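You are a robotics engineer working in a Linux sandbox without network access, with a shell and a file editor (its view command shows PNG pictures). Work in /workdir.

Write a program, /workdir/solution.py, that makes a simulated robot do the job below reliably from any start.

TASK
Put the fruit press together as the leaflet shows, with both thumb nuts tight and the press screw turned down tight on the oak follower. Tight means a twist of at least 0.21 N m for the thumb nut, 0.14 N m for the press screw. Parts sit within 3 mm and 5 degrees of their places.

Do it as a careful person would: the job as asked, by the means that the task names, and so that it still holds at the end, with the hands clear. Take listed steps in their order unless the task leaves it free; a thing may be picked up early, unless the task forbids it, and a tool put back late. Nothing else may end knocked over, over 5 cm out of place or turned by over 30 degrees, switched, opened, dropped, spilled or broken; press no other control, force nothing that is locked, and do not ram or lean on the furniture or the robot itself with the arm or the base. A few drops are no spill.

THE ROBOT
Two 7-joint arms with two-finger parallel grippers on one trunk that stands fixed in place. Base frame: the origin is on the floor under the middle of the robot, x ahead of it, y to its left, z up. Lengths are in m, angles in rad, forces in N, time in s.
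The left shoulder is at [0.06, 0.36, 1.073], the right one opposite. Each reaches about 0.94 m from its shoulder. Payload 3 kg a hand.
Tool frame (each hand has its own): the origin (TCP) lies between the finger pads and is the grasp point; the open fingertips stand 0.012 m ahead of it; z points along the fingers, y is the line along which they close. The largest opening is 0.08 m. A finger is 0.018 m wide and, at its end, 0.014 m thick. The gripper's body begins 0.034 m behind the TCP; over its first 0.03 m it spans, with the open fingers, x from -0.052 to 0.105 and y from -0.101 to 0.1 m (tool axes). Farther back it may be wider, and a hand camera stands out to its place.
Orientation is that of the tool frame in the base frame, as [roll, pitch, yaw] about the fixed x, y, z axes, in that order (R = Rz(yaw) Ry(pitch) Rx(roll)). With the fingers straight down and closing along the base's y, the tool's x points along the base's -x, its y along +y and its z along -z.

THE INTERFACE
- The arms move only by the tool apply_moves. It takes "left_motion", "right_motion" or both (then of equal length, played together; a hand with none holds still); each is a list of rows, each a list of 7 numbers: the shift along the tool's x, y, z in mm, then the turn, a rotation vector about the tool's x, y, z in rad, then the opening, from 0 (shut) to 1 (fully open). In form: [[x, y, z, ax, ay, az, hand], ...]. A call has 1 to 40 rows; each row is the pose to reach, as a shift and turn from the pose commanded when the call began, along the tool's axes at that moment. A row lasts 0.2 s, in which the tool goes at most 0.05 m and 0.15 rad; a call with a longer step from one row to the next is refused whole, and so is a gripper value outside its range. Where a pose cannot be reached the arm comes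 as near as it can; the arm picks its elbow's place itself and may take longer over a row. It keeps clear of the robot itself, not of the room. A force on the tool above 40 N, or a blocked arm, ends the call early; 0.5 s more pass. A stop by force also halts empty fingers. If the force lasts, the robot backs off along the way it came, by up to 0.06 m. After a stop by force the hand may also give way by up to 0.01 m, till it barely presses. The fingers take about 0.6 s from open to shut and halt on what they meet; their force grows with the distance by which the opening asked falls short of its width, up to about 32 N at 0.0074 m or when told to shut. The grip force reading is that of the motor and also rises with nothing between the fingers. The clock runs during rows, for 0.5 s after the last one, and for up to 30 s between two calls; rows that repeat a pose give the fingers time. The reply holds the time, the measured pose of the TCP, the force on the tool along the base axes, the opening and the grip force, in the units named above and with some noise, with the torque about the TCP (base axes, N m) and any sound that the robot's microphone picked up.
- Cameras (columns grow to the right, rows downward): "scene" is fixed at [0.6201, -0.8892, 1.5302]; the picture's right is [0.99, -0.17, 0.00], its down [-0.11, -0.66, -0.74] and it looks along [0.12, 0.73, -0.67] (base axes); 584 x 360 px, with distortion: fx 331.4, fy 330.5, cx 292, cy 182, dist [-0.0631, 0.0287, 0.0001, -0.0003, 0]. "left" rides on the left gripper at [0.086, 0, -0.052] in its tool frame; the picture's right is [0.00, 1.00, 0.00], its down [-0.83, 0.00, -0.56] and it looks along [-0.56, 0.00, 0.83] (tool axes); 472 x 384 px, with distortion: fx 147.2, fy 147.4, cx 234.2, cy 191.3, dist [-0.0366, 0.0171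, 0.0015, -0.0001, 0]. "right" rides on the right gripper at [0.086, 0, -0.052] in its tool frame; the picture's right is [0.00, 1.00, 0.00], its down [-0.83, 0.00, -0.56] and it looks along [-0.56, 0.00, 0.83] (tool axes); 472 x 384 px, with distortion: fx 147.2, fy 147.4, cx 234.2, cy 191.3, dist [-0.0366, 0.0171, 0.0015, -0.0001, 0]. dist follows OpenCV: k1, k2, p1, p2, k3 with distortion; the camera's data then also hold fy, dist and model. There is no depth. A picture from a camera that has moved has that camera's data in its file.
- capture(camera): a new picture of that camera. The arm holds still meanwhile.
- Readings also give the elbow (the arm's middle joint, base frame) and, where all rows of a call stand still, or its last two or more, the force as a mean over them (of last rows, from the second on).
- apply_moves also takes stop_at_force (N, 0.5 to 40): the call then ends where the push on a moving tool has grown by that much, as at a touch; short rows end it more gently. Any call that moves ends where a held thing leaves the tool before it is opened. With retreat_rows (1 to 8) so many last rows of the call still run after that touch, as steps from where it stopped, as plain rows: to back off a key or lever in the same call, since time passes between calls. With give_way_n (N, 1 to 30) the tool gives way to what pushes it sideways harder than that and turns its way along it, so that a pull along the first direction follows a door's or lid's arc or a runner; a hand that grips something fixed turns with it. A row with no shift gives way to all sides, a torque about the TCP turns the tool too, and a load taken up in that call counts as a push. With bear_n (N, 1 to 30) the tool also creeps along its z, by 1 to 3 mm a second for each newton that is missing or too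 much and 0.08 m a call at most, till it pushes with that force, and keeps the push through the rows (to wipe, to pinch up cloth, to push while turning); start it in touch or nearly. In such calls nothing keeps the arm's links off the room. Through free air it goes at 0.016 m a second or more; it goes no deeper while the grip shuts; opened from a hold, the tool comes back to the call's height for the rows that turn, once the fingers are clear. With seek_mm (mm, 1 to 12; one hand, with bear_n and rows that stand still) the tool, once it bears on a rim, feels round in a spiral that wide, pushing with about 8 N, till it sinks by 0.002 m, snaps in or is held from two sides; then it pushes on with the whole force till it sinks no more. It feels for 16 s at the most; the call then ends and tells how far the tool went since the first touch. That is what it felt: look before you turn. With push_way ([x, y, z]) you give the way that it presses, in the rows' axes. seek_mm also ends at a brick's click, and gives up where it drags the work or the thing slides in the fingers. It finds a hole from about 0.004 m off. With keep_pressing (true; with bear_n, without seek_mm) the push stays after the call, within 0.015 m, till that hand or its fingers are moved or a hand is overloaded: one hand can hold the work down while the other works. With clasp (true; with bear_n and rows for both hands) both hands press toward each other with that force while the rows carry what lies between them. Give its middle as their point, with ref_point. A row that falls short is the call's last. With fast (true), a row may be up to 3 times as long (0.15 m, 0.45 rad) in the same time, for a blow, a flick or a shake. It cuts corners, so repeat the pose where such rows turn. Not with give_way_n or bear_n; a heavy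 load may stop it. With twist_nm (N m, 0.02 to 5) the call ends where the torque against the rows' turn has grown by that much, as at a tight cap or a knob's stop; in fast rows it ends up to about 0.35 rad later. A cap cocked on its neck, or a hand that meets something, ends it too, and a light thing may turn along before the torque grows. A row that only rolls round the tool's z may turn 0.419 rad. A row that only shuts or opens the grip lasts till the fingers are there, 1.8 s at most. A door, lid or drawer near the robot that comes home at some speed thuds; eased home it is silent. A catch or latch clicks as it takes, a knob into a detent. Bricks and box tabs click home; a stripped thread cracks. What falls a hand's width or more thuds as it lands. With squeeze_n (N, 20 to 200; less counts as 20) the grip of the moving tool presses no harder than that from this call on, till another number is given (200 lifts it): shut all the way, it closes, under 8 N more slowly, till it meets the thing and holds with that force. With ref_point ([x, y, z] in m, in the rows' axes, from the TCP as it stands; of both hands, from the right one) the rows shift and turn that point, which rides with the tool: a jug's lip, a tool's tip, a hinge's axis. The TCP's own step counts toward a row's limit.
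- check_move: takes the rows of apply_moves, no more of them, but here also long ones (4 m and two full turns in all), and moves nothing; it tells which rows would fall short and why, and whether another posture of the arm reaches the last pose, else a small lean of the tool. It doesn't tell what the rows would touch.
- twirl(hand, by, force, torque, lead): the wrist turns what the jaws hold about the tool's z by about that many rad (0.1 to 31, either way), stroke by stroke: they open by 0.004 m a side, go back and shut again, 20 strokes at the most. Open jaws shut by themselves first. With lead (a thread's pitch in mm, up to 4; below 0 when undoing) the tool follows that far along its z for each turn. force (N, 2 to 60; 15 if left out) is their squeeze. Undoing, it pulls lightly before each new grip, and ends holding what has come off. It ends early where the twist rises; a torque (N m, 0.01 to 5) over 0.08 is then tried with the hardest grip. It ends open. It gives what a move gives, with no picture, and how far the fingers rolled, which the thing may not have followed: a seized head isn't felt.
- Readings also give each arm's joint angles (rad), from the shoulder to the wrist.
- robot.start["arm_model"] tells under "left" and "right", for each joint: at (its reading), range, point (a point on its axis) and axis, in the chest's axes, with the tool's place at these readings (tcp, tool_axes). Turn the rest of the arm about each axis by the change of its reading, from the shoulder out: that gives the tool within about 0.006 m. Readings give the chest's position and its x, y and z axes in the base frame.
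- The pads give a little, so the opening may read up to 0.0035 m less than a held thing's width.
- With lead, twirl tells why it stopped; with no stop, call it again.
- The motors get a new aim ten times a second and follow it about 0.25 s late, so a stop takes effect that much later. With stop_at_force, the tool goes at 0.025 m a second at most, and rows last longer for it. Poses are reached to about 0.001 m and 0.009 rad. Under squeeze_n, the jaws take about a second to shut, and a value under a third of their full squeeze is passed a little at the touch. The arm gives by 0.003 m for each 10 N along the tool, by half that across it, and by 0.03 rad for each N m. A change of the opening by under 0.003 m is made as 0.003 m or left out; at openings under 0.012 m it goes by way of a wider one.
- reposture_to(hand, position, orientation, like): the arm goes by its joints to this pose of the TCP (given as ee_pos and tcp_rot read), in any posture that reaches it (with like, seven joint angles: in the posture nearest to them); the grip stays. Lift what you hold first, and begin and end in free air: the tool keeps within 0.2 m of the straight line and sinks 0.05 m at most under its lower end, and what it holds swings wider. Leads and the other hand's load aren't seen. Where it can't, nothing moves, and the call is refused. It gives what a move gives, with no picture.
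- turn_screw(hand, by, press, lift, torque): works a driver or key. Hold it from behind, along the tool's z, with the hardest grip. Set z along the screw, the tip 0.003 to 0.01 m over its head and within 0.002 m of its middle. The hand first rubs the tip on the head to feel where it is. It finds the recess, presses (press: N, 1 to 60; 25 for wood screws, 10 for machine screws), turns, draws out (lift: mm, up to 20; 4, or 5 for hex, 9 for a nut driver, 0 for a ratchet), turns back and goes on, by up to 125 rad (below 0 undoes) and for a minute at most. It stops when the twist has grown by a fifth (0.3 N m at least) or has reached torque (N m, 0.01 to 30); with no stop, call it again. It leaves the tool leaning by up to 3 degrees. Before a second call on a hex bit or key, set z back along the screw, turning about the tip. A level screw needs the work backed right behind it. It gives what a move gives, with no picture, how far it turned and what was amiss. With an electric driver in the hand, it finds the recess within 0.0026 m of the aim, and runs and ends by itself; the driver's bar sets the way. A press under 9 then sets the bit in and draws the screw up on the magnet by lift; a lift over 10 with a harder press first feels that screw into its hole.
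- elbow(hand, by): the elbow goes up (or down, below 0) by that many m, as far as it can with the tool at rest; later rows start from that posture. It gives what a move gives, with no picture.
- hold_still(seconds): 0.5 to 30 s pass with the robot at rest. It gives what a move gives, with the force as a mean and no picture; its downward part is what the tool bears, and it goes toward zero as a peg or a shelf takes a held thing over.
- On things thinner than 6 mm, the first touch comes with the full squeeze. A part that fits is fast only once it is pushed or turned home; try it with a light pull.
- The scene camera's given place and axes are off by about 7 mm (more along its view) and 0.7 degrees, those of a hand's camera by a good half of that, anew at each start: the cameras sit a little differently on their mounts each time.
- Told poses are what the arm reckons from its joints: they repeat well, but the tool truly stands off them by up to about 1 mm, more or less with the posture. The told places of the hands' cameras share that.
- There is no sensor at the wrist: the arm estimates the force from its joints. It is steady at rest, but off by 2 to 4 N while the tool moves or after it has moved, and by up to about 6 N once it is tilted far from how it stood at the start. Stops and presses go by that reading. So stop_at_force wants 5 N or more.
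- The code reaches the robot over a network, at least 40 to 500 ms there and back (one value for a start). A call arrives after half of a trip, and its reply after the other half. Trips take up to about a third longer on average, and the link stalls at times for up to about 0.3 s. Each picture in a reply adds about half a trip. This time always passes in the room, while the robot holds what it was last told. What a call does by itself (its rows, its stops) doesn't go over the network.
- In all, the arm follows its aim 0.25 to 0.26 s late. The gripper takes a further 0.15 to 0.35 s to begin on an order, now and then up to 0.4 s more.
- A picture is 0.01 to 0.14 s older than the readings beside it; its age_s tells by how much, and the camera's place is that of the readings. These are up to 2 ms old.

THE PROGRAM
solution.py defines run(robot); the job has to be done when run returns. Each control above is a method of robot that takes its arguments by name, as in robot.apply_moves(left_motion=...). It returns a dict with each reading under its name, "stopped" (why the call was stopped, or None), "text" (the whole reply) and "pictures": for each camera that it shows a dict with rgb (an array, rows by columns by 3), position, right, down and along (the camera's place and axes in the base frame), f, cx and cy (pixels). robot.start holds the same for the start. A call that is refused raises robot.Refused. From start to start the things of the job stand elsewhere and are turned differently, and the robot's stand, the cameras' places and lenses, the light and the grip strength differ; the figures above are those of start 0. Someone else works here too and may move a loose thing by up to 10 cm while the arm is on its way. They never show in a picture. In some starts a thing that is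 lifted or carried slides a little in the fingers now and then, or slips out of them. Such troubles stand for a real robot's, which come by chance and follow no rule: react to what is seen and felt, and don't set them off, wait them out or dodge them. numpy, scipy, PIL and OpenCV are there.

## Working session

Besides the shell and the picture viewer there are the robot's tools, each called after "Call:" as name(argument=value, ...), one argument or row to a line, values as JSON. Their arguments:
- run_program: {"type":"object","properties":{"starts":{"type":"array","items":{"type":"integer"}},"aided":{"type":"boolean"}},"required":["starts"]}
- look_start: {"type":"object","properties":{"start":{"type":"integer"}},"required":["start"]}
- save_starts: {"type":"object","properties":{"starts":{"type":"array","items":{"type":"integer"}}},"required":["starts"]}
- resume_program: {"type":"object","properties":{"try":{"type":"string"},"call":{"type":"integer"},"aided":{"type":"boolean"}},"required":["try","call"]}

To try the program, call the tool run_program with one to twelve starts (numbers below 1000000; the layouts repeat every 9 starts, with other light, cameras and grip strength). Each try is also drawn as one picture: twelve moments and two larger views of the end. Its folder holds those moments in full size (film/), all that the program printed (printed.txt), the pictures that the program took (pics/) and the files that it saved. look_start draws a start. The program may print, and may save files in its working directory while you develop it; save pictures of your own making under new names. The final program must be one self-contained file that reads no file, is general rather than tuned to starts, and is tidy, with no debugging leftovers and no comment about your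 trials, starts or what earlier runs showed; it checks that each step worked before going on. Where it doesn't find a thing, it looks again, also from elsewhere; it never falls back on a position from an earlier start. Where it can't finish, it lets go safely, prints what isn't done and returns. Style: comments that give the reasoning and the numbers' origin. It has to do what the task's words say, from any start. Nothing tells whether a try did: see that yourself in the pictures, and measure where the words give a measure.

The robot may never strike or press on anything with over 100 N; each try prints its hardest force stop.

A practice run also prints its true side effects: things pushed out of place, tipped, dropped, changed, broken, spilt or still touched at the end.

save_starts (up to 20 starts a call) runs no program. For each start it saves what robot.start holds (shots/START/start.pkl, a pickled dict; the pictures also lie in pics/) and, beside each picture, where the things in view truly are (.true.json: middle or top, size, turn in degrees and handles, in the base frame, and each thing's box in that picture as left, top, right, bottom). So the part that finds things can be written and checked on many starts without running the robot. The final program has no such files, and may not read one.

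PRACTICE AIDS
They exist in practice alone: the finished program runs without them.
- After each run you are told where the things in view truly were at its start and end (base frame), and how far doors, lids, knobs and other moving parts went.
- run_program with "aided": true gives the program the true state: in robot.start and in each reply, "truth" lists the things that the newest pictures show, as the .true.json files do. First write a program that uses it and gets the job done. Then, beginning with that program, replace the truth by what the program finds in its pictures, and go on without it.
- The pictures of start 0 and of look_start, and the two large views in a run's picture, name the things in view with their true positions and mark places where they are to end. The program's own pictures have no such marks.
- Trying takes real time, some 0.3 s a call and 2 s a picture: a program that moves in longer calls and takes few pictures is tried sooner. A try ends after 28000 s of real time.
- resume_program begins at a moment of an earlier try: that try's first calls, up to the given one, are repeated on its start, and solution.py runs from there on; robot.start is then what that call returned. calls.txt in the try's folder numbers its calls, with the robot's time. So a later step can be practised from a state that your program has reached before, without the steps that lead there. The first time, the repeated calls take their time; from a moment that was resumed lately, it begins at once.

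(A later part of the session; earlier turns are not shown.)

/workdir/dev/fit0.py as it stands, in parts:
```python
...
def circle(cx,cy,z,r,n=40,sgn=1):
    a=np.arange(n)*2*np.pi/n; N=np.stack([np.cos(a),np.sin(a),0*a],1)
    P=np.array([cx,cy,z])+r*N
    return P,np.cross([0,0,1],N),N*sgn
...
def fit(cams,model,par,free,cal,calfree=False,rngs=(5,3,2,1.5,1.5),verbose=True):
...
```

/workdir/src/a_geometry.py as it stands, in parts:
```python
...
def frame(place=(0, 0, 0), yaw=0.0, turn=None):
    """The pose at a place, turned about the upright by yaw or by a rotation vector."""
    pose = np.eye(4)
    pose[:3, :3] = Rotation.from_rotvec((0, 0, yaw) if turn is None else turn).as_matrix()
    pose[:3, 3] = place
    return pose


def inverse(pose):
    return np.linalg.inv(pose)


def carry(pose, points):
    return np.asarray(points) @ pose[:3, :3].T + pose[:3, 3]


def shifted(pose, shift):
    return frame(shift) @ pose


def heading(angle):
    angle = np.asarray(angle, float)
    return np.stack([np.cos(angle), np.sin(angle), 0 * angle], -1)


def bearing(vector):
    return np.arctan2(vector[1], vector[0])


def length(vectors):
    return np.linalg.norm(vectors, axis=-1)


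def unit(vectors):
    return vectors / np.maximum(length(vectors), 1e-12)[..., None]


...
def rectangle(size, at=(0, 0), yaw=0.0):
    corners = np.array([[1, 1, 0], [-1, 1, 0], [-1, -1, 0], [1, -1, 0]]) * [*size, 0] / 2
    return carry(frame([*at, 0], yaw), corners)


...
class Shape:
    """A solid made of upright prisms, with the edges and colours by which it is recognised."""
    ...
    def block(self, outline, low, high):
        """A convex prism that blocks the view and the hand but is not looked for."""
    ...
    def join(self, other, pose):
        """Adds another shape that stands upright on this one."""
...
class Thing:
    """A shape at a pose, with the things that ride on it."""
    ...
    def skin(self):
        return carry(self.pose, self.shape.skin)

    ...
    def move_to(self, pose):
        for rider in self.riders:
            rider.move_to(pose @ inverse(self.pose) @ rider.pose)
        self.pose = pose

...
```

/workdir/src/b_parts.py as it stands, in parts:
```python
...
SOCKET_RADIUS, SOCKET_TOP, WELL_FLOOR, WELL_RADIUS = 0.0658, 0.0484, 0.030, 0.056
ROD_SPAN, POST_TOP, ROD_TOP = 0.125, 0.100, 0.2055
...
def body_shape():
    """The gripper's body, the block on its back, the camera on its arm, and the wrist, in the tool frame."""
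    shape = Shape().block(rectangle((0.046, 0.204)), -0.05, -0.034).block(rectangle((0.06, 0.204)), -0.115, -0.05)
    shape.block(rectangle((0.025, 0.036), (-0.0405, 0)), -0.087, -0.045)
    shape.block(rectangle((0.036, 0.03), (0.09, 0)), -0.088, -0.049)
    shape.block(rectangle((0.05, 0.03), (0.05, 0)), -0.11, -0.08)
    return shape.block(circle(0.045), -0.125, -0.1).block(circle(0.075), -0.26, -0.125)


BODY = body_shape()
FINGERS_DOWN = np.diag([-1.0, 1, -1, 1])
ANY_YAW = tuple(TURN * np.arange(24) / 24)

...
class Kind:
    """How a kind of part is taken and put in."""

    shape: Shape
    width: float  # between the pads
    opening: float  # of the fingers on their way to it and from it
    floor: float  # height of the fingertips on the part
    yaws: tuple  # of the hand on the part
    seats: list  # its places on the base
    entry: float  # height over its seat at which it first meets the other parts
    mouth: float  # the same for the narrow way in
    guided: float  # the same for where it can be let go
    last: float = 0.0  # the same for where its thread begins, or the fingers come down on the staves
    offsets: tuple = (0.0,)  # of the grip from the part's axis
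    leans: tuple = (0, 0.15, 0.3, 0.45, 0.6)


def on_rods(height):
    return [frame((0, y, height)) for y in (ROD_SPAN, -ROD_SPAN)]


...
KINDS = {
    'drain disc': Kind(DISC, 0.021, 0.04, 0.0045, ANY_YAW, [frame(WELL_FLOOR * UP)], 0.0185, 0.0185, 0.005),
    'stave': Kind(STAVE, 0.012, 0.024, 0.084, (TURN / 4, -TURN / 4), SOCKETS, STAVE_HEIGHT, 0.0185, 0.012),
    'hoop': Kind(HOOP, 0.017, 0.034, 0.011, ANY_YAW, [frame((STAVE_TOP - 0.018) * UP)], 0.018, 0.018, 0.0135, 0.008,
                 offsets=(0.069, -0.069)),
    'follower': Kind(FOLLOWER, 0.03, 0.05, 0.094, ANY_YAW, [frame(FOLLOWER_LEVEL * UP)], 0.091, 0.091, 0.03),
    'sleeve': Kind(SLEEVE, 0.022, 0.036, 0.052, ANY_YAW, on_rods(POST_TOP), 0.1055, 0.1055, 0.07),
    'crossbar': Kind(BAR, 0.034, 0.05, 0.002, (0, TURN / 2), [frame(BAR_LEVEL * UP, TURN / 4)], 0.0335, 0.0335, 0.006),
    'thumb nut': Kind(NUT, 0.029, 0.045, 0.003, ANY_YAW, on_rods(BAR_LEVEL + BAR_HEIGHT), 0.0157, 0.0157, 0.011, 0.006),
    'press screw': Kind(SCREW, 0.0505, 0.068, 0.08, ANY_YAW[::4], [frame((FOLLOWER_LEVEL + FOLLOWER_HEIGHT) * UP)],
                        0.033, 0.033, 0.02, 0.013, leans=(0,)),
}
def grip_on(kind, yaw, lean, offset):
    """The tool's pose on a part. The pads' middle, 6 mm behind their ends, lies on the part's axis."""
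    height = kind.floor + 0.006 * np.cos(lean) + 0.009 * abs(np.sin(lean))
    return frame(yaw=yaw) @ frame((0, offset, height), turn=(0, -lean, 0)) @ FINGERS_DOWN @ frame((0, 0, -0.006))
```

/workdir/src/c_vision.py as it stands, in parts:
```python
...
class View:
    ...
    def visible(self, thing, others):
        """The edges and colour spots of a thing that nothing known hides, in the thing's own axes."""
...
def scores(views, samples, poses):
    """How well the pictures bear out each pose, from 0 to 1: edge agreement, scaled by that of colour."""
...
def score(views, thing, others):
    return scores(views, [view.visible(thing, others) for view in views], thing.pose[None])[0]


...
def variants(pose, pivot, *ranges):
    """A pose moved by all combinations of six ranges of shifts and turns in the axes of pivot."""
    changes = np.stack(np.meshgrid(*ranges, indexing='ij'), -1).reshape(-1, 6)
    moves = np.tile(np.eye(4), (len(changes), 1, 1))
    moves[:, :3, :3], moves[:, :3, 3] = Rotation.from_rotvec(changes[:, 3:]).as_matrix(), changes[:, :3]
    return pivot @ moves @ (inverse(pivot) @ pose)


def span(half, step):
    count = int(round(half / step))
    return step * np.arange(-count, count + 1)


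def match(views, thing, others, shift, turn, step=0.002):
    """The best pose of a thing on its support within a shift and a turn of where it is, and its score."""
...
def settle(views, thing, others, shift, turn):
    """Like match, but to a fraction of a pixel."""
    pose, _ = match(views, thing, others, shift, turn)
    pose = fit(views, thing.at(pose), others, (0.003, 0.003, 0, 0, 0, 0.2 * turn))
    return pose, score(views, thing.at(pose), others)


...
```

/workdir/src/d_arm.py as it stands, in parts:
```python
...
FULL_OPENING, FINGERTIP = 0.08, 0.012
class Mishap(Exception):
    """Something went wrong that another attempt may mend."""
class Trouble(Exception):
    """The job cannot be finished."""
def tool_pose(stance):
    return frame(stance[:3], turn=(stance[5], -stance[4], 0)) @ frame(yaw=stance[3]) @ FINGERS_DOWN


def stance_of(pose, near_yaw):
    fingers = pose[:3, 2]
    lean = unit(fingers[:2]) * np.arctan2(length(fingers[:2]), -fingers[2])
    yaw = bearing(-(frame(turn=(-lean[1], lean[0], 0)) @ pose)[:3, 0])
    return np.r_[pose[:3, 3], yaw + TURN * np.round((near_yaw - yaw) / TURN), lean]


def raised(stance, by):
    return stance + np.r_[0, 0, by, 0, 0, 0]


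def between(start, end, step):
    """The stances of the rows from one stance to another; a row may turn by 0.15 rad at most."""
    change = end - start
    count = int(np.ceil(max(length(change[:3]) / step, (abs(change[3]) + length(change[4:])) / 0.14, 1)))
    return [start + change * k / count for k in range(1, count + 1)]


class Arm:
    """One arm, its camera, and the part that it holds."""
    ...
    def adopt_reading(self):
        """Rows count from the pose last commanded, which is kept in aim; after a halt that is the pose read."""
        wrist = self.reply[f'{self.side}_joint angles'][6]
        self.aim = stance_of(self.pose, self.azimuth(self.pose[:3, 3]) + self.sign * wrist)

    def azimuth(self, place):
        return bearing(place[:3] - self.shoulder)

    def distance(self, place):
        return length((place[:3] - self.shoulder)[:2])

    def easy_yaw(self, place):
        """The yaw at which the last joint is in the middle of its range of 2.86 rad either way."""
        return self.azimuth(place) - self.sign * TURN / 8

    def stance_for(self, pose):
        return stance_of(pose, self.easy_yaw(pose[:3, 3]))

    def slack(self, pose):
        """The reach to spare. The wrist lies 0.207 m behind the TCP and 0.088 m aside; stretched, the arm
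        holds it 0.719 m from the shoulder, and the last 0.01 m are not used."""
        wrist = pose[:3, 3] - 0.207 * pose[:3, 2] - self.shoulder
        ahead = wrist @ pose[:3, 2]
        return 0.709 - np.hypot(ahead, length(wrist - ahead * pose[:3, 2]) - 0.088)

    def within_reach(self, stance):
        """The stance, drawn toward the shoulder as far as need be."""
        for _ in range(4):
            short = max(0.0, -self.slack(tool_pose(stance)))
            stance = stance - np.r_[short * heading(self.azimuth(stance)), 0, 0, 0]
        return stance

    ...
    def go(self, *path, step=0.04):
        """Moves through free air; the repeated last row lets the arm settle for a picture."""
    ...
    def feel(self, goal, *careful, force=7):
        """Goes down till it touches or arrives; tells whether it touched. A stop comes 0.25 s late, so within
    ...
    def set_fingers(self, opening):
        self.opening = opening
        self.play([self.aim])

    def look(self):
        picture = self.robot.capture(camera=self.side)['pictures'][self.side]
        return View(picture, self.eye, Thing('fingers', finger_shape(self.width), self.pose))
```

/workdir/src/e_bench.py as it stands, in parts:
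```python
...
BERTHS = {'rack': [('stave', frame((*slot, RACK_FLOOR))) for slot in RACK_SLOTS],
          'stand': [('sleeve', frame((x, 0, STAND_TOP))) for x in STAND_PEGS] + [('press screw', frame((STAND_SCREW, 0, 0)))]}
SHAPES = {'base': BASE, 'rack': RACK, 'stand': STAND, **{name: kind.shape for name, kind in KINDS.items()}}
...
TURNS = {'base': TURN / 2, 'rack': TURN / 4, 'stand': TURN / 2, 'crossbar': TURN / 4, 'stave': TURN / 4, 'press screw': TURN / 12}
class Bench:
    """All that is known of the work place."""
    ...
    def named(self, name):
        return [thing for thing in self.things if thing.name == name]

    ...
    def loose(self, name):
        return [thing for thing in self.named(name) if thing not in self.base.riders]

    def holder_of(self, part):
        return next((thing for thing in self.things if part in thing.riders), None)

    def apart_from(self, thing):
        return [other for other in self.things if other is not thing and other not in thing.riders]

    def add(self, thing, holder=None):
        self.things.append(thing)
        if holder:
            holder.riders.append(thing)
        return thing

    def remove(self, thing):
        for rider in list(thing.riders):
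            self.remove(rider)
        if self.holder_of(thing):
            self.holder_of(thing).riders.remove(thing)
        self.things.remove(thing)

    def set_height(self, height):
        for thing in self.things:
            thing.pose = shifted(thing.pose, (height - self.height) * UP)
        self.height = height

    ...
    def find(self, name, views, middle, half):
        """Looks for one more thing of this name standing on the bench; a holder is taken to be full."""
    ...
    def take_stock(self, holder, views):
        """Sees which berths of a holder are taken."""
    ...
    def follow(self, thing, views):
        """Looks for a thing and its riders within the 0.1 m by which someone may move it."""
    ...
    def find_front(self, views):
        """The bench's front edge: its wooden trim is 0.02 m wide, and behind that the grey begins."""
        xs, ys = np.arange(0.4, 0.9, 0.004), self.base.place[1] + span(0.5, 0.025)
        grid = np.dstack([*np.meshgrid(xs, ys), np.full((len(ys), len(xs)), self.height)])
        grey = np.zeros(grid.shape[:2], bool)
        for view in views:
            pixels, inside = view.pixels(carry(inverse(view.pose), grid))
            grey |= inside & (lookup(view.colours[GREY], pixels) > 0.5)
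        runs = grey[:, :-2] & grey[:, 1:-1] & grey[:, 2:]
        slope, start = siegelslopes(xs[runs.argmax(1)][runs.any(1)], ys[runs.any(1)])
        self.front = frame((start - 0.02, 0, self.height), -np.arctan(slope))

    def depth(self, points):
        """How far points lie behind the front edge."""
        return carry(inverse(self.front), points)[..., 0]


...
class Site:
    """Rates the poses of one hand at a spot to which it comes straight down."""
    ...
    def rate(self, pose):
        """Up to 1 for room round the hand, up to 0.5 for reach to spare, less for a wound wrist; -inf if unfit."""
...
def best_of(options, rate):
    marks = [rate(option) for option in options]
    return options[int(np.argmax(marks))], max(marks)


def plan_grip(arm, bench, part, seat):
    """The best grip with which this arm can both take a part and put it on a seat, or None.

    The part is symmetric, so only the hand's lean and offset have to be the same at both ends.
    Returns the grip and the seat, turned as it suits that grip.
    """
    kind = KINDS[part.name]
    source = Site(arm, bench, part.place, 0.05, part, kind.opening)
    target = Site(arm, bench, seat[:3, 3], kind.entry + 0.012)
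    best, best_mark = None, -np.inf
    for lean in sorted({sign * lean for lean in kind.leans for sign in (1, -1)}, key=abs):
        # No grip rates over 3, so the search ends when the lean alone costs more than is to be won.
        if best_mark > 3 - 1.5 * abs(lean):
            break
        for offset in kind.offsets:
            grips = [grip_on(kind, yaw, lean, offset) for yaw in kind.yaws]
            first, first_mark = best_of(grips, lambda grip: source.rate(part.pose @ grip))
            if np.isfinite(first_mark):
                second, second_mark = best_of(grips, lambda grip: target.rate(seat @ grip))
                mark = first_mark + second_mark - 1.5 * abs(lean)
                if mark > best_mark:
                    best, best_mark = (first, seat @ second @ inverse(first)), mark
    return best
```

```bash
cd /workdir; python3 - <<'E'
s=open('src/b_parts.py').read()
s=s.replace('''    leans: tuple = (0, 0.15, 0.3, 0.45, 0.6)
''','''    leans: tuple = (0, 0.15, 0.3, 0.45, 0.6)
    lead: float = 0.0  # of its thread, in mm
    torque: float = 0.0  # in N m: half as much again as the task asks, since the wrist only estimates it
''')
s=s.replace("0.022, 0.036, 0.052, ANY_YAW, on_rods(POST_TOP), 0.1055, 0.1055, 0.07)","0.022, 0.036, 0.056, ANY_YAW, on_rods(POST_TOP), 0.1055, 0.1055, 0.07, 0.013)")
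s=s.replace("0.0157, 0.0157, 0.011, 0.006),","0.0157, 0.0157, 0.011, 0.006,\n                      lead=1.25, torque=0.31),")
s=s.replace("0.033, 0.033, 0.02, 0.013, leans=(0,))","0.033, 0.033, 0.022, 0.013, leans=(0,), lead=3, torque=0.22)")
open('src/b_parts.py','w').write(s)
s=open('src/e_bench.py').read()
s=s.replace("trim is 0.02 m","trim is 0.025 m").replace("start - 0.02, 0","start - 0.025, 0")
open('src/e_bench.py','w').write(s)
s=open('src/d_arm.py').read()
s=s.replace('''    def look(self):''','''    def twirl(self, kind, by):
        """Screws in what is between the fingers, which end open; tells whether it became tight."""
        self.load = None
        self.reply = self.robot.twirl(hand=self.side, by=by, force=20, torque=kind.torque, lead=kind.lead)
        self.opening = min(self.width, FULL_OPENING)
        self.adopt_reading()
        return 'torque asked for' in (self.reply['stopped'] or '')

    def look(self):''')
open('src/d_arm.py','w').write(s)
E
cat > src/f_job.py <<'E'


# ----------------------------------------------------------------------------------------------
# The job
# ----------------------------------------------------------------------------------------------

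# Where a part is tried, one after the other, if it comes down on a rim: the pictures are good to about 1 mm.
TRIES = np.vstack([np.zeros((2, 3)), circle(0.0009, count=6), circle(0.0018, count=10, phase=0.3)])


class Job:
    def __init__(self, robot):
        self.arms = [Arm(robot, 'left'), Arm(robot, 'right')]
        self.bench = Bench()
        self.busy = None  # the arm that is over the bench; the other one is parked
        self.trail = []  # the places at which the part in hand has been
        self.steps = [('find the parts and draw the base within reach of both hands', self.prepare)]
        for name in 'drain disc', 'stave', 'hoop', 'follower', 'sleeve', 'crossbar', 'thumb nut', 'press screw':
            count = len(KINDS[name].seats)
            self.steps += [(f'put in {name} {k + 1} of {count}', partial(self.install, name, k + 1)) for k in range(count)]
            if KINDS[name].lead:
                self.steps += [(f'tighten {name} {k + 1} of {count}', partial(self.tighten, name, k)) for k in range(count)]

    def work(self):
        while self.steps:
            task, step = self.steps[0]
            for _ in range(8):
                try:
                    step()
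                    break
                except Mishap as mishap:
                    print(f'{task}: {mishap}')
            else:
                raise Trouble('eight attempts have failed')
            self.steps.pop(0)

    # Getting about

    def nearest_first(self, place):
        return sorted(self.arms, key=lambda arm: arm.distance(place))

    def travel(self, arm, goal):
        if self.busy not in (arm, None):
            self.park(self.busy)
        self.busy = arm
        self.cross(arm, goal)

    def park(self, arm):
        self.cross(arm, np.r_[0.5, 0.5 * arm.sign, self.bench.height + 0.31, 0, 0, 0])

    def cross(self, arm, goal):
        """Straight up, over all that stands near the way with 0.025 m to spare, and straight down."""
        solid = np.vstack([BODY.skin, FINGERTIP * UP] + ([arm.load.skin] if arm.load else []))
        points, start, level = self.bench.points(), arm.aim, 0.0
        for stance in [start, *between(start, goal, 0.04)]:
            top = points[length((points - stance[:3])[:, :2]) < 0.18, 2].max(initial=self.bench.height)
            level = max(level, top + 0.025 + stance[2] - carry(tool_pose(stance), solid)[:, 2].min())
        climb, drop = max(0, level - start[2]), max(0, level - goal[2])
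        corners = [start, raised(start, min(climb, 0.012)), raised(start, climb), raised(goal, drop), goal]
        path = [stance for a, b in zip(corners, corners[1:]) if length(b - a) for stance in between(a, b, 0.036)]
        arm.go(*(arm.within_reach(stance) for stance in path[:-1]), goal, step=0.048)

    def look_round(self, place):
        """Looks at a place from three sides in turn, and gives the pictures so far after each."""
        arm, views = self.nearest_first(place)[0], []
        for turn in 0.7, -0.7, -2.1:
            yaw = arm.easy_yaw(place) + arm.sign * turn
            if not arm.load:
                arm.opening = FULL_OPENING
            self.travel(arm, arm.within_reach(np.r_[(place - 0.02 * heading(yaw))[:2], self.bench.height + 0.25, yaw, 0, 0]))
            views.append(arm.look())
            yield views

    # Making ready

    def prepare(self):
        self.bench = bench = Bench()
        overviews = []
        for arm in self.arms:
            arm.opening = FULL_OPENING
            arm.go(raised(arm.aim, max(0, bench.height + 0.25 - arm.aim[2])), np.r_[0.62, 0.36 * arm.sign, bench.height + 0.31, 0, 0, 0])
            overviews.append(arm.look())
        if not bench.find('base', overviews, np.array([0.76, 0, 0]), (0.22, 0.35)):
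            next(self.look_round(np.array([0.76, 0, 0])))
            raise Mishap('the base is not to be seen')
        bench.find_front(overviews)
        self.park(self.arms[1])
        sights = {}
        for arm in self.arms:
            sights[arm] = self.sight_base(arm)
            self.travel(arm, np.r_[0.76, bench.base.place[1] + 0.38 * arm.sign, bench.height + 0.26, 0, 0, 0])
            overviews.append(arm.look())
        arm = self.nearest_first(bench.base.place)[0]
        self.touch_well(arm)
        for views in sights.values():
            self.calibrate(views, 0)
        middle = carry(bench.front, (0.19, bench.base.place[1], 0))
        for name in 'rack', 'rack', 'stand', 'hoop', 'drain disc', 'follower', 'crossbar', 'thumb nut', 'thumb nut':
            bench.find(name, overviews, middle, (0.24, 0.6))
        self.draw_base(arm)

    def sight_base(self, arm):
        """Four pictures of the base, with the hand turned and leant, show how its camera sits."""
        base, views = self.bench.base, []
        ahead = arm.azimuth(base.place)
        for turn, lean, back in (1.2, 0.3, 0.03), (0, 0, 0.07), (-1.4, 0, 0.06), (0, -0.25, 0.1):
            place = base.place - back * heading(ahead) + 0.255 * UP
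            self.travel(arm, arm.within_reach(np.r_[place, ahead + arm.sign * turn, lean * heading(ahead)[:2]]))
            views.append(arm.look())
        base.pose = match(views, base, [], 0.02, 0.1)[0]
        self.calibrate(views, 0.01)
        if min(score([view], base, []) for view in views) < 1.4 * FOUND:
            arm.eye.correction = np.eye(4)
            raise Mishap('the pictures of the base do not agree')
        return views

    def calibrate(self, views, height_spread):
        """The spreads of the camera are those that the task gives for a hand camera."""
        base = self.bench.base
        base.pose = fit(views, base, [], (0.01, 0.01, height_spread, 0, 0, 0.05),
                        eye_spread=(0.005, 0.005, 0.007, 0.008, 0.008, 0.008), reaches=(8, 6, 4, 3, 2, 1.5, 1.5))
        self.bench.height = base.place[2]

    def touch_well(self, arm):
        """Pictures give the height to 2 mm, a touch of the well's floor to a fraction of that."""
        base = self.bench.base
        arm.opening = 0.0
        floor = np.r_[base.place + (-0.03, 0, WELL_FLOOR + FINGERTIP), np.arctan(base.pose[1, 0] / base.pose[0, 0]), 0, 0]
        self.travel(arm, raised(floor, 0.035))
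        if not arm.feel(raised(floor, -0.008), floor[2], floor[2] - 0.005) or abs(arm.pose[2, 3] - floor[2]) > 0.006:
            raise Mishap('the floor of the base is not where the pictures show it')
        self.bench.set_height(self.bench.height + arm.pose[2, 3] - floor[2])
        arm.go(np.r_[floor[:2], arm.pose[2, 3] + 0.005, floor[3:]])

    def draw_base(self, arm):
        """With the fingers in the well, slides the base till each hand can stand upright over its axis.

        That is so within 0.77 m of the shoulder. The feet, 0.084 m long either way, stay on the bench.
        """
        bench, base = self.bench, self.bench.base
        others = cKDTree(np.vstack([thing.skin for thing in bench.apart_from(base)] + [np.zeros(3)]))

        def worth(shift):
            room = min(others.query(base.skin[::3] + share * shift, distance_upper_bound=0.02)[0].min() for share in (0.3, 0.6, 1))
            if shift.any() and (bench.depth(base.place + shift) < 0.09 or room < 0.008):
                return -np.inf
            return -max(0.77, *(each.distance(base.place + shift) for each in self.arms)) - 0.1 * length(shift)

        shift, _ = best_of([np.array([-x, x * slant, 0]) for x in np.arange(0, 0.2, 0.01) for slant in (0, -0.15, 0.15)], worth)
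        if shift.any():
            # The fingers meet the wall 0.046 m from the axis, and under the 30 N of the pull they lag by 0.01 m.
            start = np.r_[(base.place + 0.036 * unit(shift))[:2], arm.aim[2:]]
            end = start + np.r_[shift + 0.02 * unit(shift), 0, 0, 0]
            arm.go(start)
            arm.play(between(start, end, 0.0018))
            arm.go(arm.aim - np.r_[0.03 * unit(shift), 0, 0, 0], step=0.01)
            base.pose = shifted(base.pose, np.r_[(arm.aim - start)[:2], 0] + 0.01 * unit(shift))
        arm.go(raised(arm.aim, 0.1))
        arm.set_fingers(FULL_OPENING)
        if not bench.follow(base, [arm.look()]):
            raise Mishap('the base is not to be seen after the pull')

    # Finding and taking a part

    def seek(self, name):
        """Looks for a missing part: first where it has been, then along the bench."""
        bench = self.bench
        sweep = [carry(bench.front, (0.18, bench.base.place[1] + y, 0)) for y in (0.45, 0.2, -0.2, -0.45)]
        for place in self.trail + sweep:
            for views in self.look_round(place):
                for holder in bench.named('rack') + bench.named('stand'):
                    if name in dict(BERTHS[holder.name]) and length((holder.place - place)[:2]) < 0.2 and bench.follow(holder, views):
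                        bench.take_stock(holder, views)
                near = [part for part in bench.loose(name) if length((part.place - place)[:2]) < 0.2]
                if len(bench.named(name)) >= len(KINDS[name].seats) or bench.find(name, views, place, (0.18, 0.18)):
                    return
        if not bench.loose(name):
            raise Trouble(f'no {name} is to be seen')

    def choose(self, name):
        """The next part of a kind, with the arm, the grip and the seat for it."""
        bench, base = self.bench, self.bench.base
        seats = [base.pose @ seat for seat in KINDS[name].seats]
        seats = [seat for seat in seats if not any(rider.name == name and length((rider.place - seat[:3, 3])[:2]) < 0.01 for rider in base.riders)]
        for part in sorted(bench.loose(name), key=lambda part: -part.place[1]):
            for arm in self.nearest_first(part.place):
                # Each arm begins on its own side, so that the other is left the seats that it can reach.
                for seat in sorted(seats, key=lambda seat: -arm.sign * seat[1, 3]):
                    plan = plan_grip(arm, bench, part, seat)
                    if plan:
                        return part, arm, plan[0], inverse(base.pose) @ plan[1]
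        raise Trouble(f'no grip brings the {name} to its seat')

    def take(self, arm, part, grip):
        """Looks at a part from just above, grips it and checks the grip."""
        bench, kind = self.bench, KINDS[part.name]
        self.trail = [part.place]
        arm.opening = kind.opening
        stance = arm.stance_for(part.pose @ grip)
        clear = part.skin[:, 2].max() + FINGERTIP + 0.005 - stance[2]
        self.travel(arm, raised(stance, clear + 0.02))
        views = [arm.look()]
        pose, mark = settle(views, part, bench.things, 0.008, min(TURNS.get(part.name, 0), 0.55))
        if mark < FOUND:
            bench.remove(part)
            raise Mishap(f'the {part.name} is no longer where it was')
        part.pose = pose
        stance = stance_of(pose @ grip, arm.aim[3]) - arm.drift
        arm.go(raised(stance, clear))
        if arm.feel(stance, force=10) and arm.pose[2, 3] > stance[2] + 0.003:
            arm.go(raised(stance, clear))
            raise Mishap(f'the fingers met something on their way to the {part.name}')
        arm.set_fingers(0.0)
        if abs(arm.width - kind.width) > 0.004:
            arm.set_fingers(kind.opening)
            raise Mishap(f'the fingers did not close on the {part.name}')
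        bench.remove(part)
        arm.load, arm.load_width = part.at(inverse(grip)), arm.width

    # Putting a part in

    def measure(self, arm):
        """One picture shows how the part sits in the fingers and where the base stands. As both come
        from the same picture, what is left of the camera's and the arm's errors drops out."""
        views, bench, base = [arm.look()], self.bench, self.bench.base
        held = arm.load.at(arm.pose @ arm.load.pose)
        # Between two flat pads a part can only slide along them and turn about their middle.
        pads = arm.pose @ frame(0.006 * UP)
        poses = variants(held.pose, pads, span(0.008, 0.001), [0], span(0.014, 0.001), [0], span(0.2, 0.0125), [0])
        slid = poses[scores(views, [views[0].visible(held, bench.things)], poses).argmax()]
        poses = [fit(views, held.at(pose), bench.things, (0.0007, 0.0003, 0.0005, 0.004, 0.015, 0.003), pads) for pose in (held.pose, slid)]
        marks = [score(views, held.at(pose), bench.things) for pose in poses]
        held.pose = poses[int(marks[1] > marks[0] + 0.06)]
        arm.load.pose = inverse(arm.pose) @ held.pose
        pose, mark = settle(views, base, bench.things + [held], 0.004, 0.03)
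        if mark > FOUND:
            base.move_to(pose)
        elif not bench.follow(base, views):
            raise Mishap('the base is not to be seen')

    def lower(self, arm, seat):
        """Brings the part in hand over its seat and lets it down till the other parts guide it."""
        kind, base = KINDS[arm.load.name], self.bench.base

        def stance(height, aside=0):
            return arm.stance_for(shifted(base.pose @ seat, height * UP + aside) @ inverse(arm.load.pose))

        def height():
            return (arm.pose @ arm.load.pose - base.pose @ seat)[2, 3]

        self.trail.append((base.pose @ seat)[:3, 3])
        self.travel(arm, stance(kind.entry + 0.018))
        tries = list(TRIES)
        while tries:
            self.measure(arm)
            drift = arm.drift
            start = min(height(), kind.entry + 0.006)
            # A stave halts once more over its socket, for a picture from close by.
            goal = kind.mouth + 0.006 if start > kind.mouth + 0.03 else kind.last - 0.003
            arm.go(stance(start, tries[0]) - drift)
            touched = arm.feel(stance(goal, tries[0]) - drift, *(stance(level)[2] for level in (kind.entry, kind.mouth, kind.last)))
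            if height() < kind.guided:
                return
            if touched or goal < kind.mouth:
                arm.go(raised(arm.aim, max(kind.mouth - height(), 0) + 0.006))
                tries.pop(0)
        raise Mishap(f'the {arm.load.name} does not go in')

    def let_go(self, arm):
        kind, arm.load = KINDS[arm.load.name], None
        arm.set_fingers(kind.opening)

    def inspect(self, arm, part):
        """Lifts the open fingers off a part and sees how far it stands over its seat; None if it isn't there."""
        kind, bench = KINDS[part.name], self.bench
        arm.go(arm.within_reach(raised(arm.aim, 0.04)))
        views = [arm.look()]
        poses = variants(part.pose, frame(part.place), span(0.002, 0.001), span(0.002, 0.001),
                         np.arange(0, kind.mouth + 0.002, 0.001), [0], [0], span(TURN / 12 * (part.name == 'press screw'), 0.05))
        marks = scores(views, [views[0].visible(part, bench.things)], poses) - 10 * length((poses[:, :2, 3] - part.place[:2]))
        seen = part.at(fit(views, part.at(poses[marks.argmax()]), bench.apart_from(part), (0.0005, 0.0005, 0.002, 0.01, 0.01, 0.02)))
        if score(views, seen, bench.apart_from(part)) < 0.8 * FOUND:
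            return None
        return seen

    def install(self, name, count):
        """Sees to it that this many parts of a kind sit on the base."""
        bench, kind = self.bench, KINDS[name]
        if any(arm.load for arm in self.arms):
            raise Trouble('still holding')
        if len(bench.named(name)) < len(kind.seats):
            self.seek(name)
        part, arm, grip, seat = self.choose(name)
        self.take(arm, part, grip)
        self.lower(arm, seat)
        if kind.lead and length(arm.aim[4:]) < 0.05:
            arm.twirl(kind, TURN / 2)  # half a turn makes the thread take
        else:
            self.let_go(arm)
        part.pose = bench.base.pose @ seat
        seen = self.inspect(arm, part)
        if not seen:
            raise Mishap(f'the {name} is not on its seat')
        bench.add(part, bench.base)
        if kind.lead:
            part.pose = seen.pose
        self.trail = []

    def tighten(self, name, index):
        bench, kind = self.bench, KINDS[name]
        part = [rider for rider in bench.base.riders if rider.name == name][index]
        arm = self.nearest_first(part.place)[0]
        site = Site(arm, bench, part.place, 0.03)
        grip, mark = best_of([grip_on(kind, yaw, 0, 0) for yaw in kind.yaws], lambda grip: site.rate(part.pose @ grip))
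        if not np.isfinite(mark):
            raise Trouble(f'no hand can stand upright over the {name}')
        arm.opening = kind.opening
        self.travel(arm, raised(arm.stance_for(part.pose @ grip), 0.03))
        views = [arm.look()]
        pose, mark = settle(views, part, bench.things, 0.004, TURNS.get(name, 0))
        if mark < FOUND:
            bench.follow(bench.base, views)
            raise Mishap(f'the {name} is no longer where it was')
        # The fingertips keep 1 mm more from the bar than from the bench, as the tool may outrun the thread.
        stance = raised(stance_of(pose @ grip, arm.aim[3]) - arm.drift, 0.001)
        arm.go(raised(stance, 0.024))
        arm.feel(stance, force=10)
        # A call turns for about three turns. A second stop shows that the first was no snag.
        tight = any(arm.twirl(kind, 20) and arm.twirl(kind, 1) for _ in range(6))
        part.pose = shifted(pose, (bench.height + kind.seats[0][2, 3] - pose[2, 3]) * UP)
        seen = self.inspect(arm, part)
        down = seen and seen.place[2] < part.place[2] + 0.0025
        part.pose = seen.pose if seen else part.pose
        if not (tight and down):
            raise Mishap(f'the {name} is not tight on its seat')

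    def clear_away(self):
        for arm in self.arms:
            if not arm.load:
                self.park(arm)


def run(robot):
    job = Job(robot)
    try:
        job.work()
    except (Trouble, robot.Refused) as trouble:
        print(f'Stopped: {trouble}. Not done: ' + '; '.join(task for task, _ in job.steps))
    job.clear_away()
E
cat > dev/tail.py <<'E'


# ======== development wrapper (not part of the final program) ========
import pickle as _pk, time as _tm, traceback as _tb
np.set_printoptions(suppress=True, linewidth=250, precision=4)
_S = dict(calls=0, n=0, t=0.0, log=None, job=None)
def _log(*a):
    print(f"[{_S['calls']} {_S['t']:.0f}]", *a, file=_S['log'], flush=True)
def _mm(x): return (np.asarray(x) * 1000).round(1)
def _d6(A, B):
    M = inverse(A) @ B
    return f'{_mm(M[:3,3])} {_mm(Rotation.from_matrix(M[:3,:3]).as_rotvec()).round()}'
class _Robot:
    def __init__(s, r): s.r = r; s.start = r.start; s.Refused = r.Refused
    def __getattr__(s, name):
        def call(**k):
            r = getattr(s.r, name)(**k); _S['calls'] += 1
            if 'time' in r: _S['t'] = r['time']
            if name != 'capture':
                h = k.get('hand') or ('left' if 'left_motion' in k else 'right')
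                extra = {x: r[x] for x in r if not x.startswith(('left', 'right', 'chest', 'text', 'pic', 'stop', 'time', 'truth'))}
                _log('  ', name[:5], h[0], len(k.get(h + '_motion', [])), 'F' if 'stop_at_force' in k else '', r[h + '_ee_pos'], r[h + '_wrist_force'], r[h + '_gripper_width'], r[h + '_finger_force'], (r['stopped'] or '')[:60], extra or '')
            return r
        return call
def _wrap(owner, name, after):
    f = getattr(owner, name) if isinstance(owner, type) else owner[name]
    def g(*a, **k): return after(f, *a, **k)
    if isinstance(owner, type): setattr(owner, name, g)
    else: owner[name] = g
def _things(b): return [(t.name, t.pose, b.things.index(b.holder_of(t)) if b.holder_of(t) else None) for t in b.things]
def _view(f, s, picture, eye, hand):
    f(s, picture, eye, hand); job = _S['job']; arm = [a for a in job.arms if a.eye is eye][0]
    pic = dict(picture); pic['rgb'] = cv2.imencode('.png', pic['rgb'])[1]
    _pk.dump(dict(pic=pic, tool=hand.pose, width=arm.width, eye=(eye.correction, eye.grey), side=arm.side, things=_things(job.bench), height=job.bench.height, front=job.bench.front,
                  load=arm.load and (arm.load.name, arm.load.pose)), open(f"v{_S['calls']:04d}.pk", 'wb'))
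    _log('look', arm.side[0], 'drift', _mm(arm.drift))
_wrap(View, '__init__', _view)
def _settle(f, views, thing, *a):
    r = f(views, thing, *a)
    if not _S.get('quiet'): _log('settle', thing.name, _d6(thing.pose, r[0]), f'{r[1]:.2f}')
    return r
_wrap(globals(), 'settle', _settle)
def _search(f, views, thing, *a):
    _S['quiet'] = 1; r = f(views, thing, *a); _S['quiet'] = 0
    _log('search', thing.name, r[0][:3, 3], f'{bearing(r[0][:3,0]):.2f} up {r[0][2,:3].round(1)} score {r[1]:.2f}'); return r
_wrap(globals(), 'search', _search)
def _measure(f, s, arm, *a):
    p = arm.load.pose.copy(); r = f(s, arm, *a); _log('inhand', arm.load.name, _d6(p, arm.load.pose)); return r
_wrap(Job, 'measure', _measure)
def _inspect(f, s, arm, part, *a):
    r = f(s, arm, part, *a); _log('inspect', part.name, r and _d6(part.pose, r.pose)); return r
_wrap(Job, 'inspect', _inspect)
def _take(f, s, arm, part, grip, *a):
    _log('take', part.name, arm.side, arm.stance_for(part.pose @ grip).round(3)); return f(s, arm, part, grip, *a)
_wrap(Job, 'take', _take)
def _lower(f, s, arm, seat, *a):
    _S['seat'] = seat; _log('lower', arm.load.name, seat[:3, 3], arm.stance_for(s.bench.base.pose @ seat @ inverse(arm.load.pose)).round(3))
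    try: return f(s, arm, seat, *a)
    finally: _S['seat'] = None
_wrap(Job, 'lower', _lower)
def _feel(f, s, *a, **k):
    r = f(s, *a, **k)
    if s.load and _S.get('seat') is not None: _log('felt', s.load.name, r, _d6(_S['job'].bench.base.pose @ _S['seat'], s.pose @ s.load.pose))
    return r
_wrap(Arm, 'feel', _feel)
def _adopt(f, s):
    if hasattr(s, 'aim'): _log('adopt', _mm(s.drift))
    f(s)
_wrap(Arm, 'adopt_reading', _adopt)
def _init(f, s, robot):
    f(s, robot); _S['job'] = s
    def step(task, g):
        _log('=====', task)
        _pk.dump(dict(things=_things(s.bench), height=s.bench.height, front=s.bench.front, left=len(s.steps), task=task, trail=s.trail, busy=s.busy and s.busy.side,
                      arms=[dict(aim=a.aim, opening=a.opening, eye=(a.eye.correction, a.eye.grey), load=a.load and (a.load.name, a.load.pose), lw=a.load_width) for a in s.arms]), open(f"s{_S['calls']:04d}.pk", 'wb'))
        if _STOP and _STOP in task: raise Trouble('dev stop')
        try: g()
        except Exception as e:
            _log('!!!!!', type(e).__name__, e); raise
    s.steps = [(t, partial(step, t, g)) for t, g in s.steps]
    if _RESUME:
        d = _pk.load(open(_RESUME, 'rb')); b = s.bench; b.height, b.front = d['height'], d['front']; _S['calls'] = int(_RESUME[-7:-3])
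        b.things = [Thing(n, SHAPES[n], p) for n, p, h in d['things']]
        for t, (n, p, h) in zip(b.things, d['things']):
            if h is not None: b.things[h].riders.append(t)
        s.steps = s.steps[[t for t, _ in s.steps].index(d['task']):]; s.trail = d['trail']
        for a, e in zip(s.arms, d['arms']):
            a.aim, a.opening, (a.eye.correction, a.eye.grey), a.load_width = e['aim'], e['opening'], e['eye'], e['lw']
            a.load = e['load'] and Thing(e['load'][0], SHAPES[e['load'][0]], e['load'][1])
            if d['busy'] == a.side: s.busy = a
_wrap(Job, '__init__', _init)
_run = run
def run(robot):
    _S['log'] = open('log.txt', 'w'); t0 = _tm.time()
    try: _run(_Robot(robot))
    except Exception: print(_tb.format_exc()[-900:])
    print('calls', _S['calls'], 'sim', _S['t'], 'real', round(_tm.time() - t0))
E
cat > dev/build.sh <<'E'
#!/bin/bash
# build.sh final | build.sh dev [resume state file] [stop text]
cd /workdir; cat src/[a-z]_*.py > solution.py
if [ "$1" = dev ]; then cat dev/tail.py >> solution.py; echo "_RESUME, _STOP = '$2', '$3'" >> solution.py; [ -n "$4" ] && cat "$4" >> solution.py; fi
python3 -c "import solution" && wc -l solution.py
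E
chmod +x dev/build.sh; dev/build.sh dev
cat > dev/t7.py <<'E'
# offline check of the planner on the nine layouts
exec(open('/workdir/dev/vt.py').read())
class Fake: pass
def mkjob(n):
    r=Fake(); r.start=pickle.load(open(f'/workdir/runs/011_start{n}/start.pk','rb')); job=Job(r); b=job.bench
    d=pickle.load(open(f'/workdir/tmp/bench{n}.pk','rb')); b.front=d[-1]@frame((-0.005,0,0))
    b.things=[Thing(k,SHAPES[k],p) for k,p,h in d[:-1]]
    for t,(k,p,h) in zip(b.things,d[:-1]):
        if h is not None: b.things[h].riders.append(t)
    return job
if __name__=='__main__':
  for n in map(int,sys.argv[1:]):
    job=mkjob(n); b=job.bench; arm=job.nearest_first(b.base.place)[0]; p0=b.base.place.copy()
    def play(st,**k): arm.aim=st[-1]
    arm.play=play; arm.go=lambda *p,**k: play(p); arm.look=lambda:None; b.follow=lambda *a:True
    job.draw_base(arm); print(n,'pull',(b.base.place-p0).round(3),b.base.place.round(3),'depth',b.depth(b.base.place).round(3),[a.distance(b.base.place).round(3) for a in job.arms])
    for name,kind in KINDS.items():
        out=[]
        for k in kind.seats:
            t0=time.time()
            try: part,arm,grip,seat=job.choose(name)
            except Trouble as e: out.append(str(e)); break
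            s0,s1=arm.stance_for(part.pose@grip),arm.stance_for(b.base.pose@seat@grip)
            r0=BODY.gap(carry(inverse(part.pose@grip),b.points()),0.03); b.remove(part)
            r1=BODY.gap(carry(inverse(b.base.pose@seat@grip),b.points()),0.03)
            out.append(f'{arm.side[0]} y{s0[3]:.1f}>{s1[3]:.1f} l{s0[4:]@heading(s0[3])[:2]:.2f} r{r0*1000:.0f},{r1*1000:.0f} {time.time()-t0:.0f}s')
            part.pose=b.base.pose@seat; b.add(part,b.base)
        print('  ',name,' | '.join(out))
E
sed -i 's/target.rate(seat @ grip))/target.rate(shifted(seat, kind.last * UP) @ grip))/; s/kind.entry + 0.012)/kind.entry - kind.last + 0.018)/' src/e_bench.py
python3 dev/t7.py 9 3 8
```

```text
1432 solution.py
9 pull [-0.05  0.    0.  ] [ 0.718 -0.041  0.74 ] depth 0.15 [np.float64(0.77), np.float64(0.731)]
   drain disc l y-0.3>-0.6 l0.45 r4,5 0s
   stave l y-1.7>-0.3 l0.00 r25,18 0s | l y-1.7>0.3 l0.45 r16,9 0s | l y-1.7>0.9 l0.00 r25,25 0s | l y-1.7>-1.4 l0.30 r23,15 0s | l y-1.7>-1.7 l-0.15 r24,16 0s | l y-1.7>-1.1 l0.00 r25,25 0s | r y1.7>0.0 l0.45 r13,9 0s | r y1.7>-0.6 l0.00 r25,25 0s | r y1.7>0.6 l0.00 r25,18 0s | r y1.7>2.3 l-0.30 r23,15 0s | no grip brings the stave to its seat
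   hoop l y-1.8>-1.4 l0.00 r30,30 0s
   follower r y0.8>1.2 l0.30 r21,30 0s
   sleeve l y-0.1>-1.7 l0.15 r20,-2 1s | l y-0.6>-0.9 l0.60 r29,5 0s
   crossbar r y-0.0>1.7 l0.00 r22,30 0s
   thumb nut r y0.5>1.2 l0.00 r30,30 0s | r y0.5>1.5 l0.15 r30,30 0s
   press screw l y-0.9>-0.9 l0.00 r28,30 0s
3 pull [-0.16   0.024  0.   ] [ 0.667 -0.107  0.74 ] depth 0.105 [np.float64(0.766), np.float64(0.658)]
   drain disc no grip brings the drain disc to its seat
   stave l y-1.7>0.0 l0.45 r23,9 0s | l y-1.7>-0.5 l0.00 r25,18 0s | l y-1.7>0.6 l0.00 r25,25 0s | l y-1.7>-2.0 l0.00 r21,13 0s | l y-1.7>-1.7 l0.45 r23,11 0s | l y-1.7>-1.4 l0.00 r25,25 0s | r y1.4>-0.2 l0.45 r11,9 0s | r y1.4>0.3 l0.00 r25,18 0s | r y1.4>-0.8 l0.00 r25,25 0s | r y1.4>0.9 l-0.30 r23,13 0s | r y1.4>2.0 l0.00 r25,25 0s
   hoop l y-1.3>-1.4 l0.30 r19,26 0s
   follower r y0.0>0.9 l0.15 r22,30 0s
   sleeve l y-0.0>-1.4 l0.15 r20,-2 1s | l y-1.1>-1.1 l0.45 r20,2 0s
   crossbar r y-0.1>1.5 l0.00 r22,30 0s
   thumb nut r y0.5>0.9 l0.00 r23,30 0s | r y0.5>1.2 l0.00 r23,30 0s
   press screw l y-0.8>-1.1 l0.00 r28,30 0s
8 pull [-0.15  -0.022  0.   ] [0.672 0.097 0.74 ] depth 0.094 [np.float64(0.666), np.float64(0.763)]
   drain disc l y0.3>-0.6 l0.30 r20,16 0s
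   stave l y-1.3>-0.2 l0.00 r25,18 0s | l y-1.3>0.3 l0.60 r22,14 0s | l y-1.3>-0.8 l-0.30 r17,13 0s | l y-1.3>0.9 l0.00 r25,25 0s | l y-1.3>-1.4 l0.00 r23,25 0s | l y-1.3>-1.7 l0.00 r23,13 0s | r y1.4>0.1 l0.45 r11,9 0s | r y1.4>-0.5 l0.00 r25,25 0s | r y1.4>0.6 l0.00 r21,18 0s | r y1.4>2.1 l-0.15 r24,16 0s | no grip brings the stave to its seat
   hoop l y-0.8>-1.4 l0.00 r30,30 0s
   follower no grip brings the follower to its seat
   sleeve l y-0.6>-1.1 l0.00 r27,-4 0s | l y-0.3>-1.1 l0.15 r20,-2 0s
   crossbar r y0.2>1.8 l0.00 r14,30 0s
   thumb nut r y0.8>1.3 l0.00 r30,30 0s | r y0.5>1.0 l0.30 r30,30 0s
   press screw l y-0.0>-0.8 l0.00 r28,30 0s
```

```bash
cd /workdir; python3 - <<'E'
s=open('src/b_parts.py').read()
s=s.replace('''    return shape.block(circle(0.045), -0.125, -0.1).block(circle(0.075), -0.26, -0.125)
''','''    return shape.block(circle(0.047), -0.29, -0.1).block(rectangle((0.05, 0.18)), -0.155, -0.11)
''').replace("BODY = body_shape()\n","BODY = body_shape()\nKNUCKLE = Shape().block(circle(0.052), -0.06, 0.13)  # the forearm's end, round the axis of the sixth joint\n")
s=s.replace("leans: tuple = (0, 0.15, 0.3, 0.45, 0.6)","leans: tuple = tuple(np.arange(0, 0.91, 0.075))")
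open('src/b_parts.py','w').write(s)
s=open('src/d_arm.py').read()
a=s.index("    def slack(self"); b=s.index("    def within_reach")
s=s[:a]+'''    def knuckle(self, pose):
        """The pose of the sixth joint: 0.207 m behind the TCP, and 0.088 m aside toward the shoulder."""
        wrist, fingers = pose[:3, 3] - 0.207 * pose[:3, 2], pose[:3, 2]
        axis = unit(np.cross(fingers, self.shoulder - wrist))
        aside = np.cross(axis, fingers)
        return np.vstack([np.c_[fingers, aside, axis, wrist + 0.088 * aside], [0, 0, 0, 1]])

    def slack(self, pose):
        """The reach to spare: stretched, the arm holds that joint 0.719 m out, of which 0.01 m are not used."""
        return 0.709 - length(self.knuckle(pose)[:3, 3] - self.shoulder)

'''+s[b:]
open('src/d_arm.py','w').write(s)
E
cat > tmp/t8.py <<'E'
exec(open('/workdir/dev/t7.py').read().split("if __name__")[0])
ims=[]
for n in(0,1,2,3,4,5):
    r=Fake(); r.start=pickle.load(open(f'/workdir/shots/{n}/start.pkl','rb')); p=r.start['pictures']['scene']; im=cv2.resize(p['rgb'][:,:,::-1],None,fx=2,fy=2,interpolation=cv2.INTER_CUBIC)
    for side in 'right',:
        a=Arm(r,side)
        for P,c in(carry(a.pose,BODY.skin[::3]),(0,255,0)),(carry(a.knuckle(a.pose),KNUCKLE.skin[::2]),(255,0,0)):
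            q=(P-p['position'])@np.c_[p['right'],p['down'],p['along']]
            u=cv2.projectPoints(q,np.zeros(3),np.zeros(3),np.array([[p['f'],0,p['cx']],[0,p['fy'],p['cy']],[0,0,1.]]),np.array(p['dist'],float))[0][:,0]
            for x in u: cv2.circle(im,tuple((x*2).astype(int)),0,c,-1)
    ims.append(im[:500,:800]); print(p['position'],a.knuckle(a.pose)[:3,2:].T, r.start['arm_model']['right'] if n==0 else '')
cv2.imwrite('/workdir/tmp/a.png',np.vstack([np.hstack(ims[i:i+2]) for i in(0,2,4)]))
E
python3 tmp/t8.py
```

```text
[ 0.6201 -0.8892  1.5302] [[-0.2803  0.9599  0.0006]
 [ 0.4464 -0.2476  1.2754]] {'at': [0.18291, -0.16633, 0.09704, 2.26596, 0.0185, 1.04091, 0.26913], 'range': [[-2.86234, 2.86234], [-1.72788, 1.72788], [-2.86234, 2.86234], [0.10472, 3.03687], [-2.86234, 2.86234], [-0.57596, 3.12414], [-3.64774, 2.07694]], 'point': [[0.06, -0.36, 0.0], [0.06, -0.36, 0.0], [0.0086, -0.3695, 0.3116], [0.0867, -0.3469, 0.3252], [0.446, -0.2462, 0.2025], [0.446, -0.2462, 0.2025], [0.5308, -0.2228, 0.0955]], 'axis': [[0.0, 0.0, 1.0], [-0.1819, 0.9833, 0.0], [-0.1628, -0.0301, 0.9862], [-0.275, 0.9613, -0.016], [0.832, 0.2295, -0.5051], [-0.266, 0.964, -0.0001], [0.0003, 0.0, -1.0]], 'slides': [False, False, False, False, False, False, False], 'tcp': [0.5309, -0.2228, -0.0045], 'tool_axes': [[-1.0, -0.0002, -0.0003], [-0.0002, 1.0, 0.0], [0.0003, 0.0, -1.0]]}
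[0.4802 0.3469 1.9054] [[-0.4073  0.9133  0.0015]
 [ 0.5186 -0.1559  1.3097]] 
[0.4371 0.1382 1.9176] [[-0.3504  0.9366 -0.0004]
 [ 0.4664 -0.208   1.2146]] 
[ 0.479  -0.2139  1.9254] [[-0.2427  0.9701  0.0004]
 [ 0.4558 -0.261   1.2295]] 
[0.5416 0.2733 1.9271] [[-0.3125  0.9499  0.0004]
 [ 0.5452 -0.2004  1.2369]] 
[ 0.5776 -0.3937  1.8674] [[-0.2639  0.9645  0.0004]
 [ 0.5657 -0.2217  1.2573]] 
```

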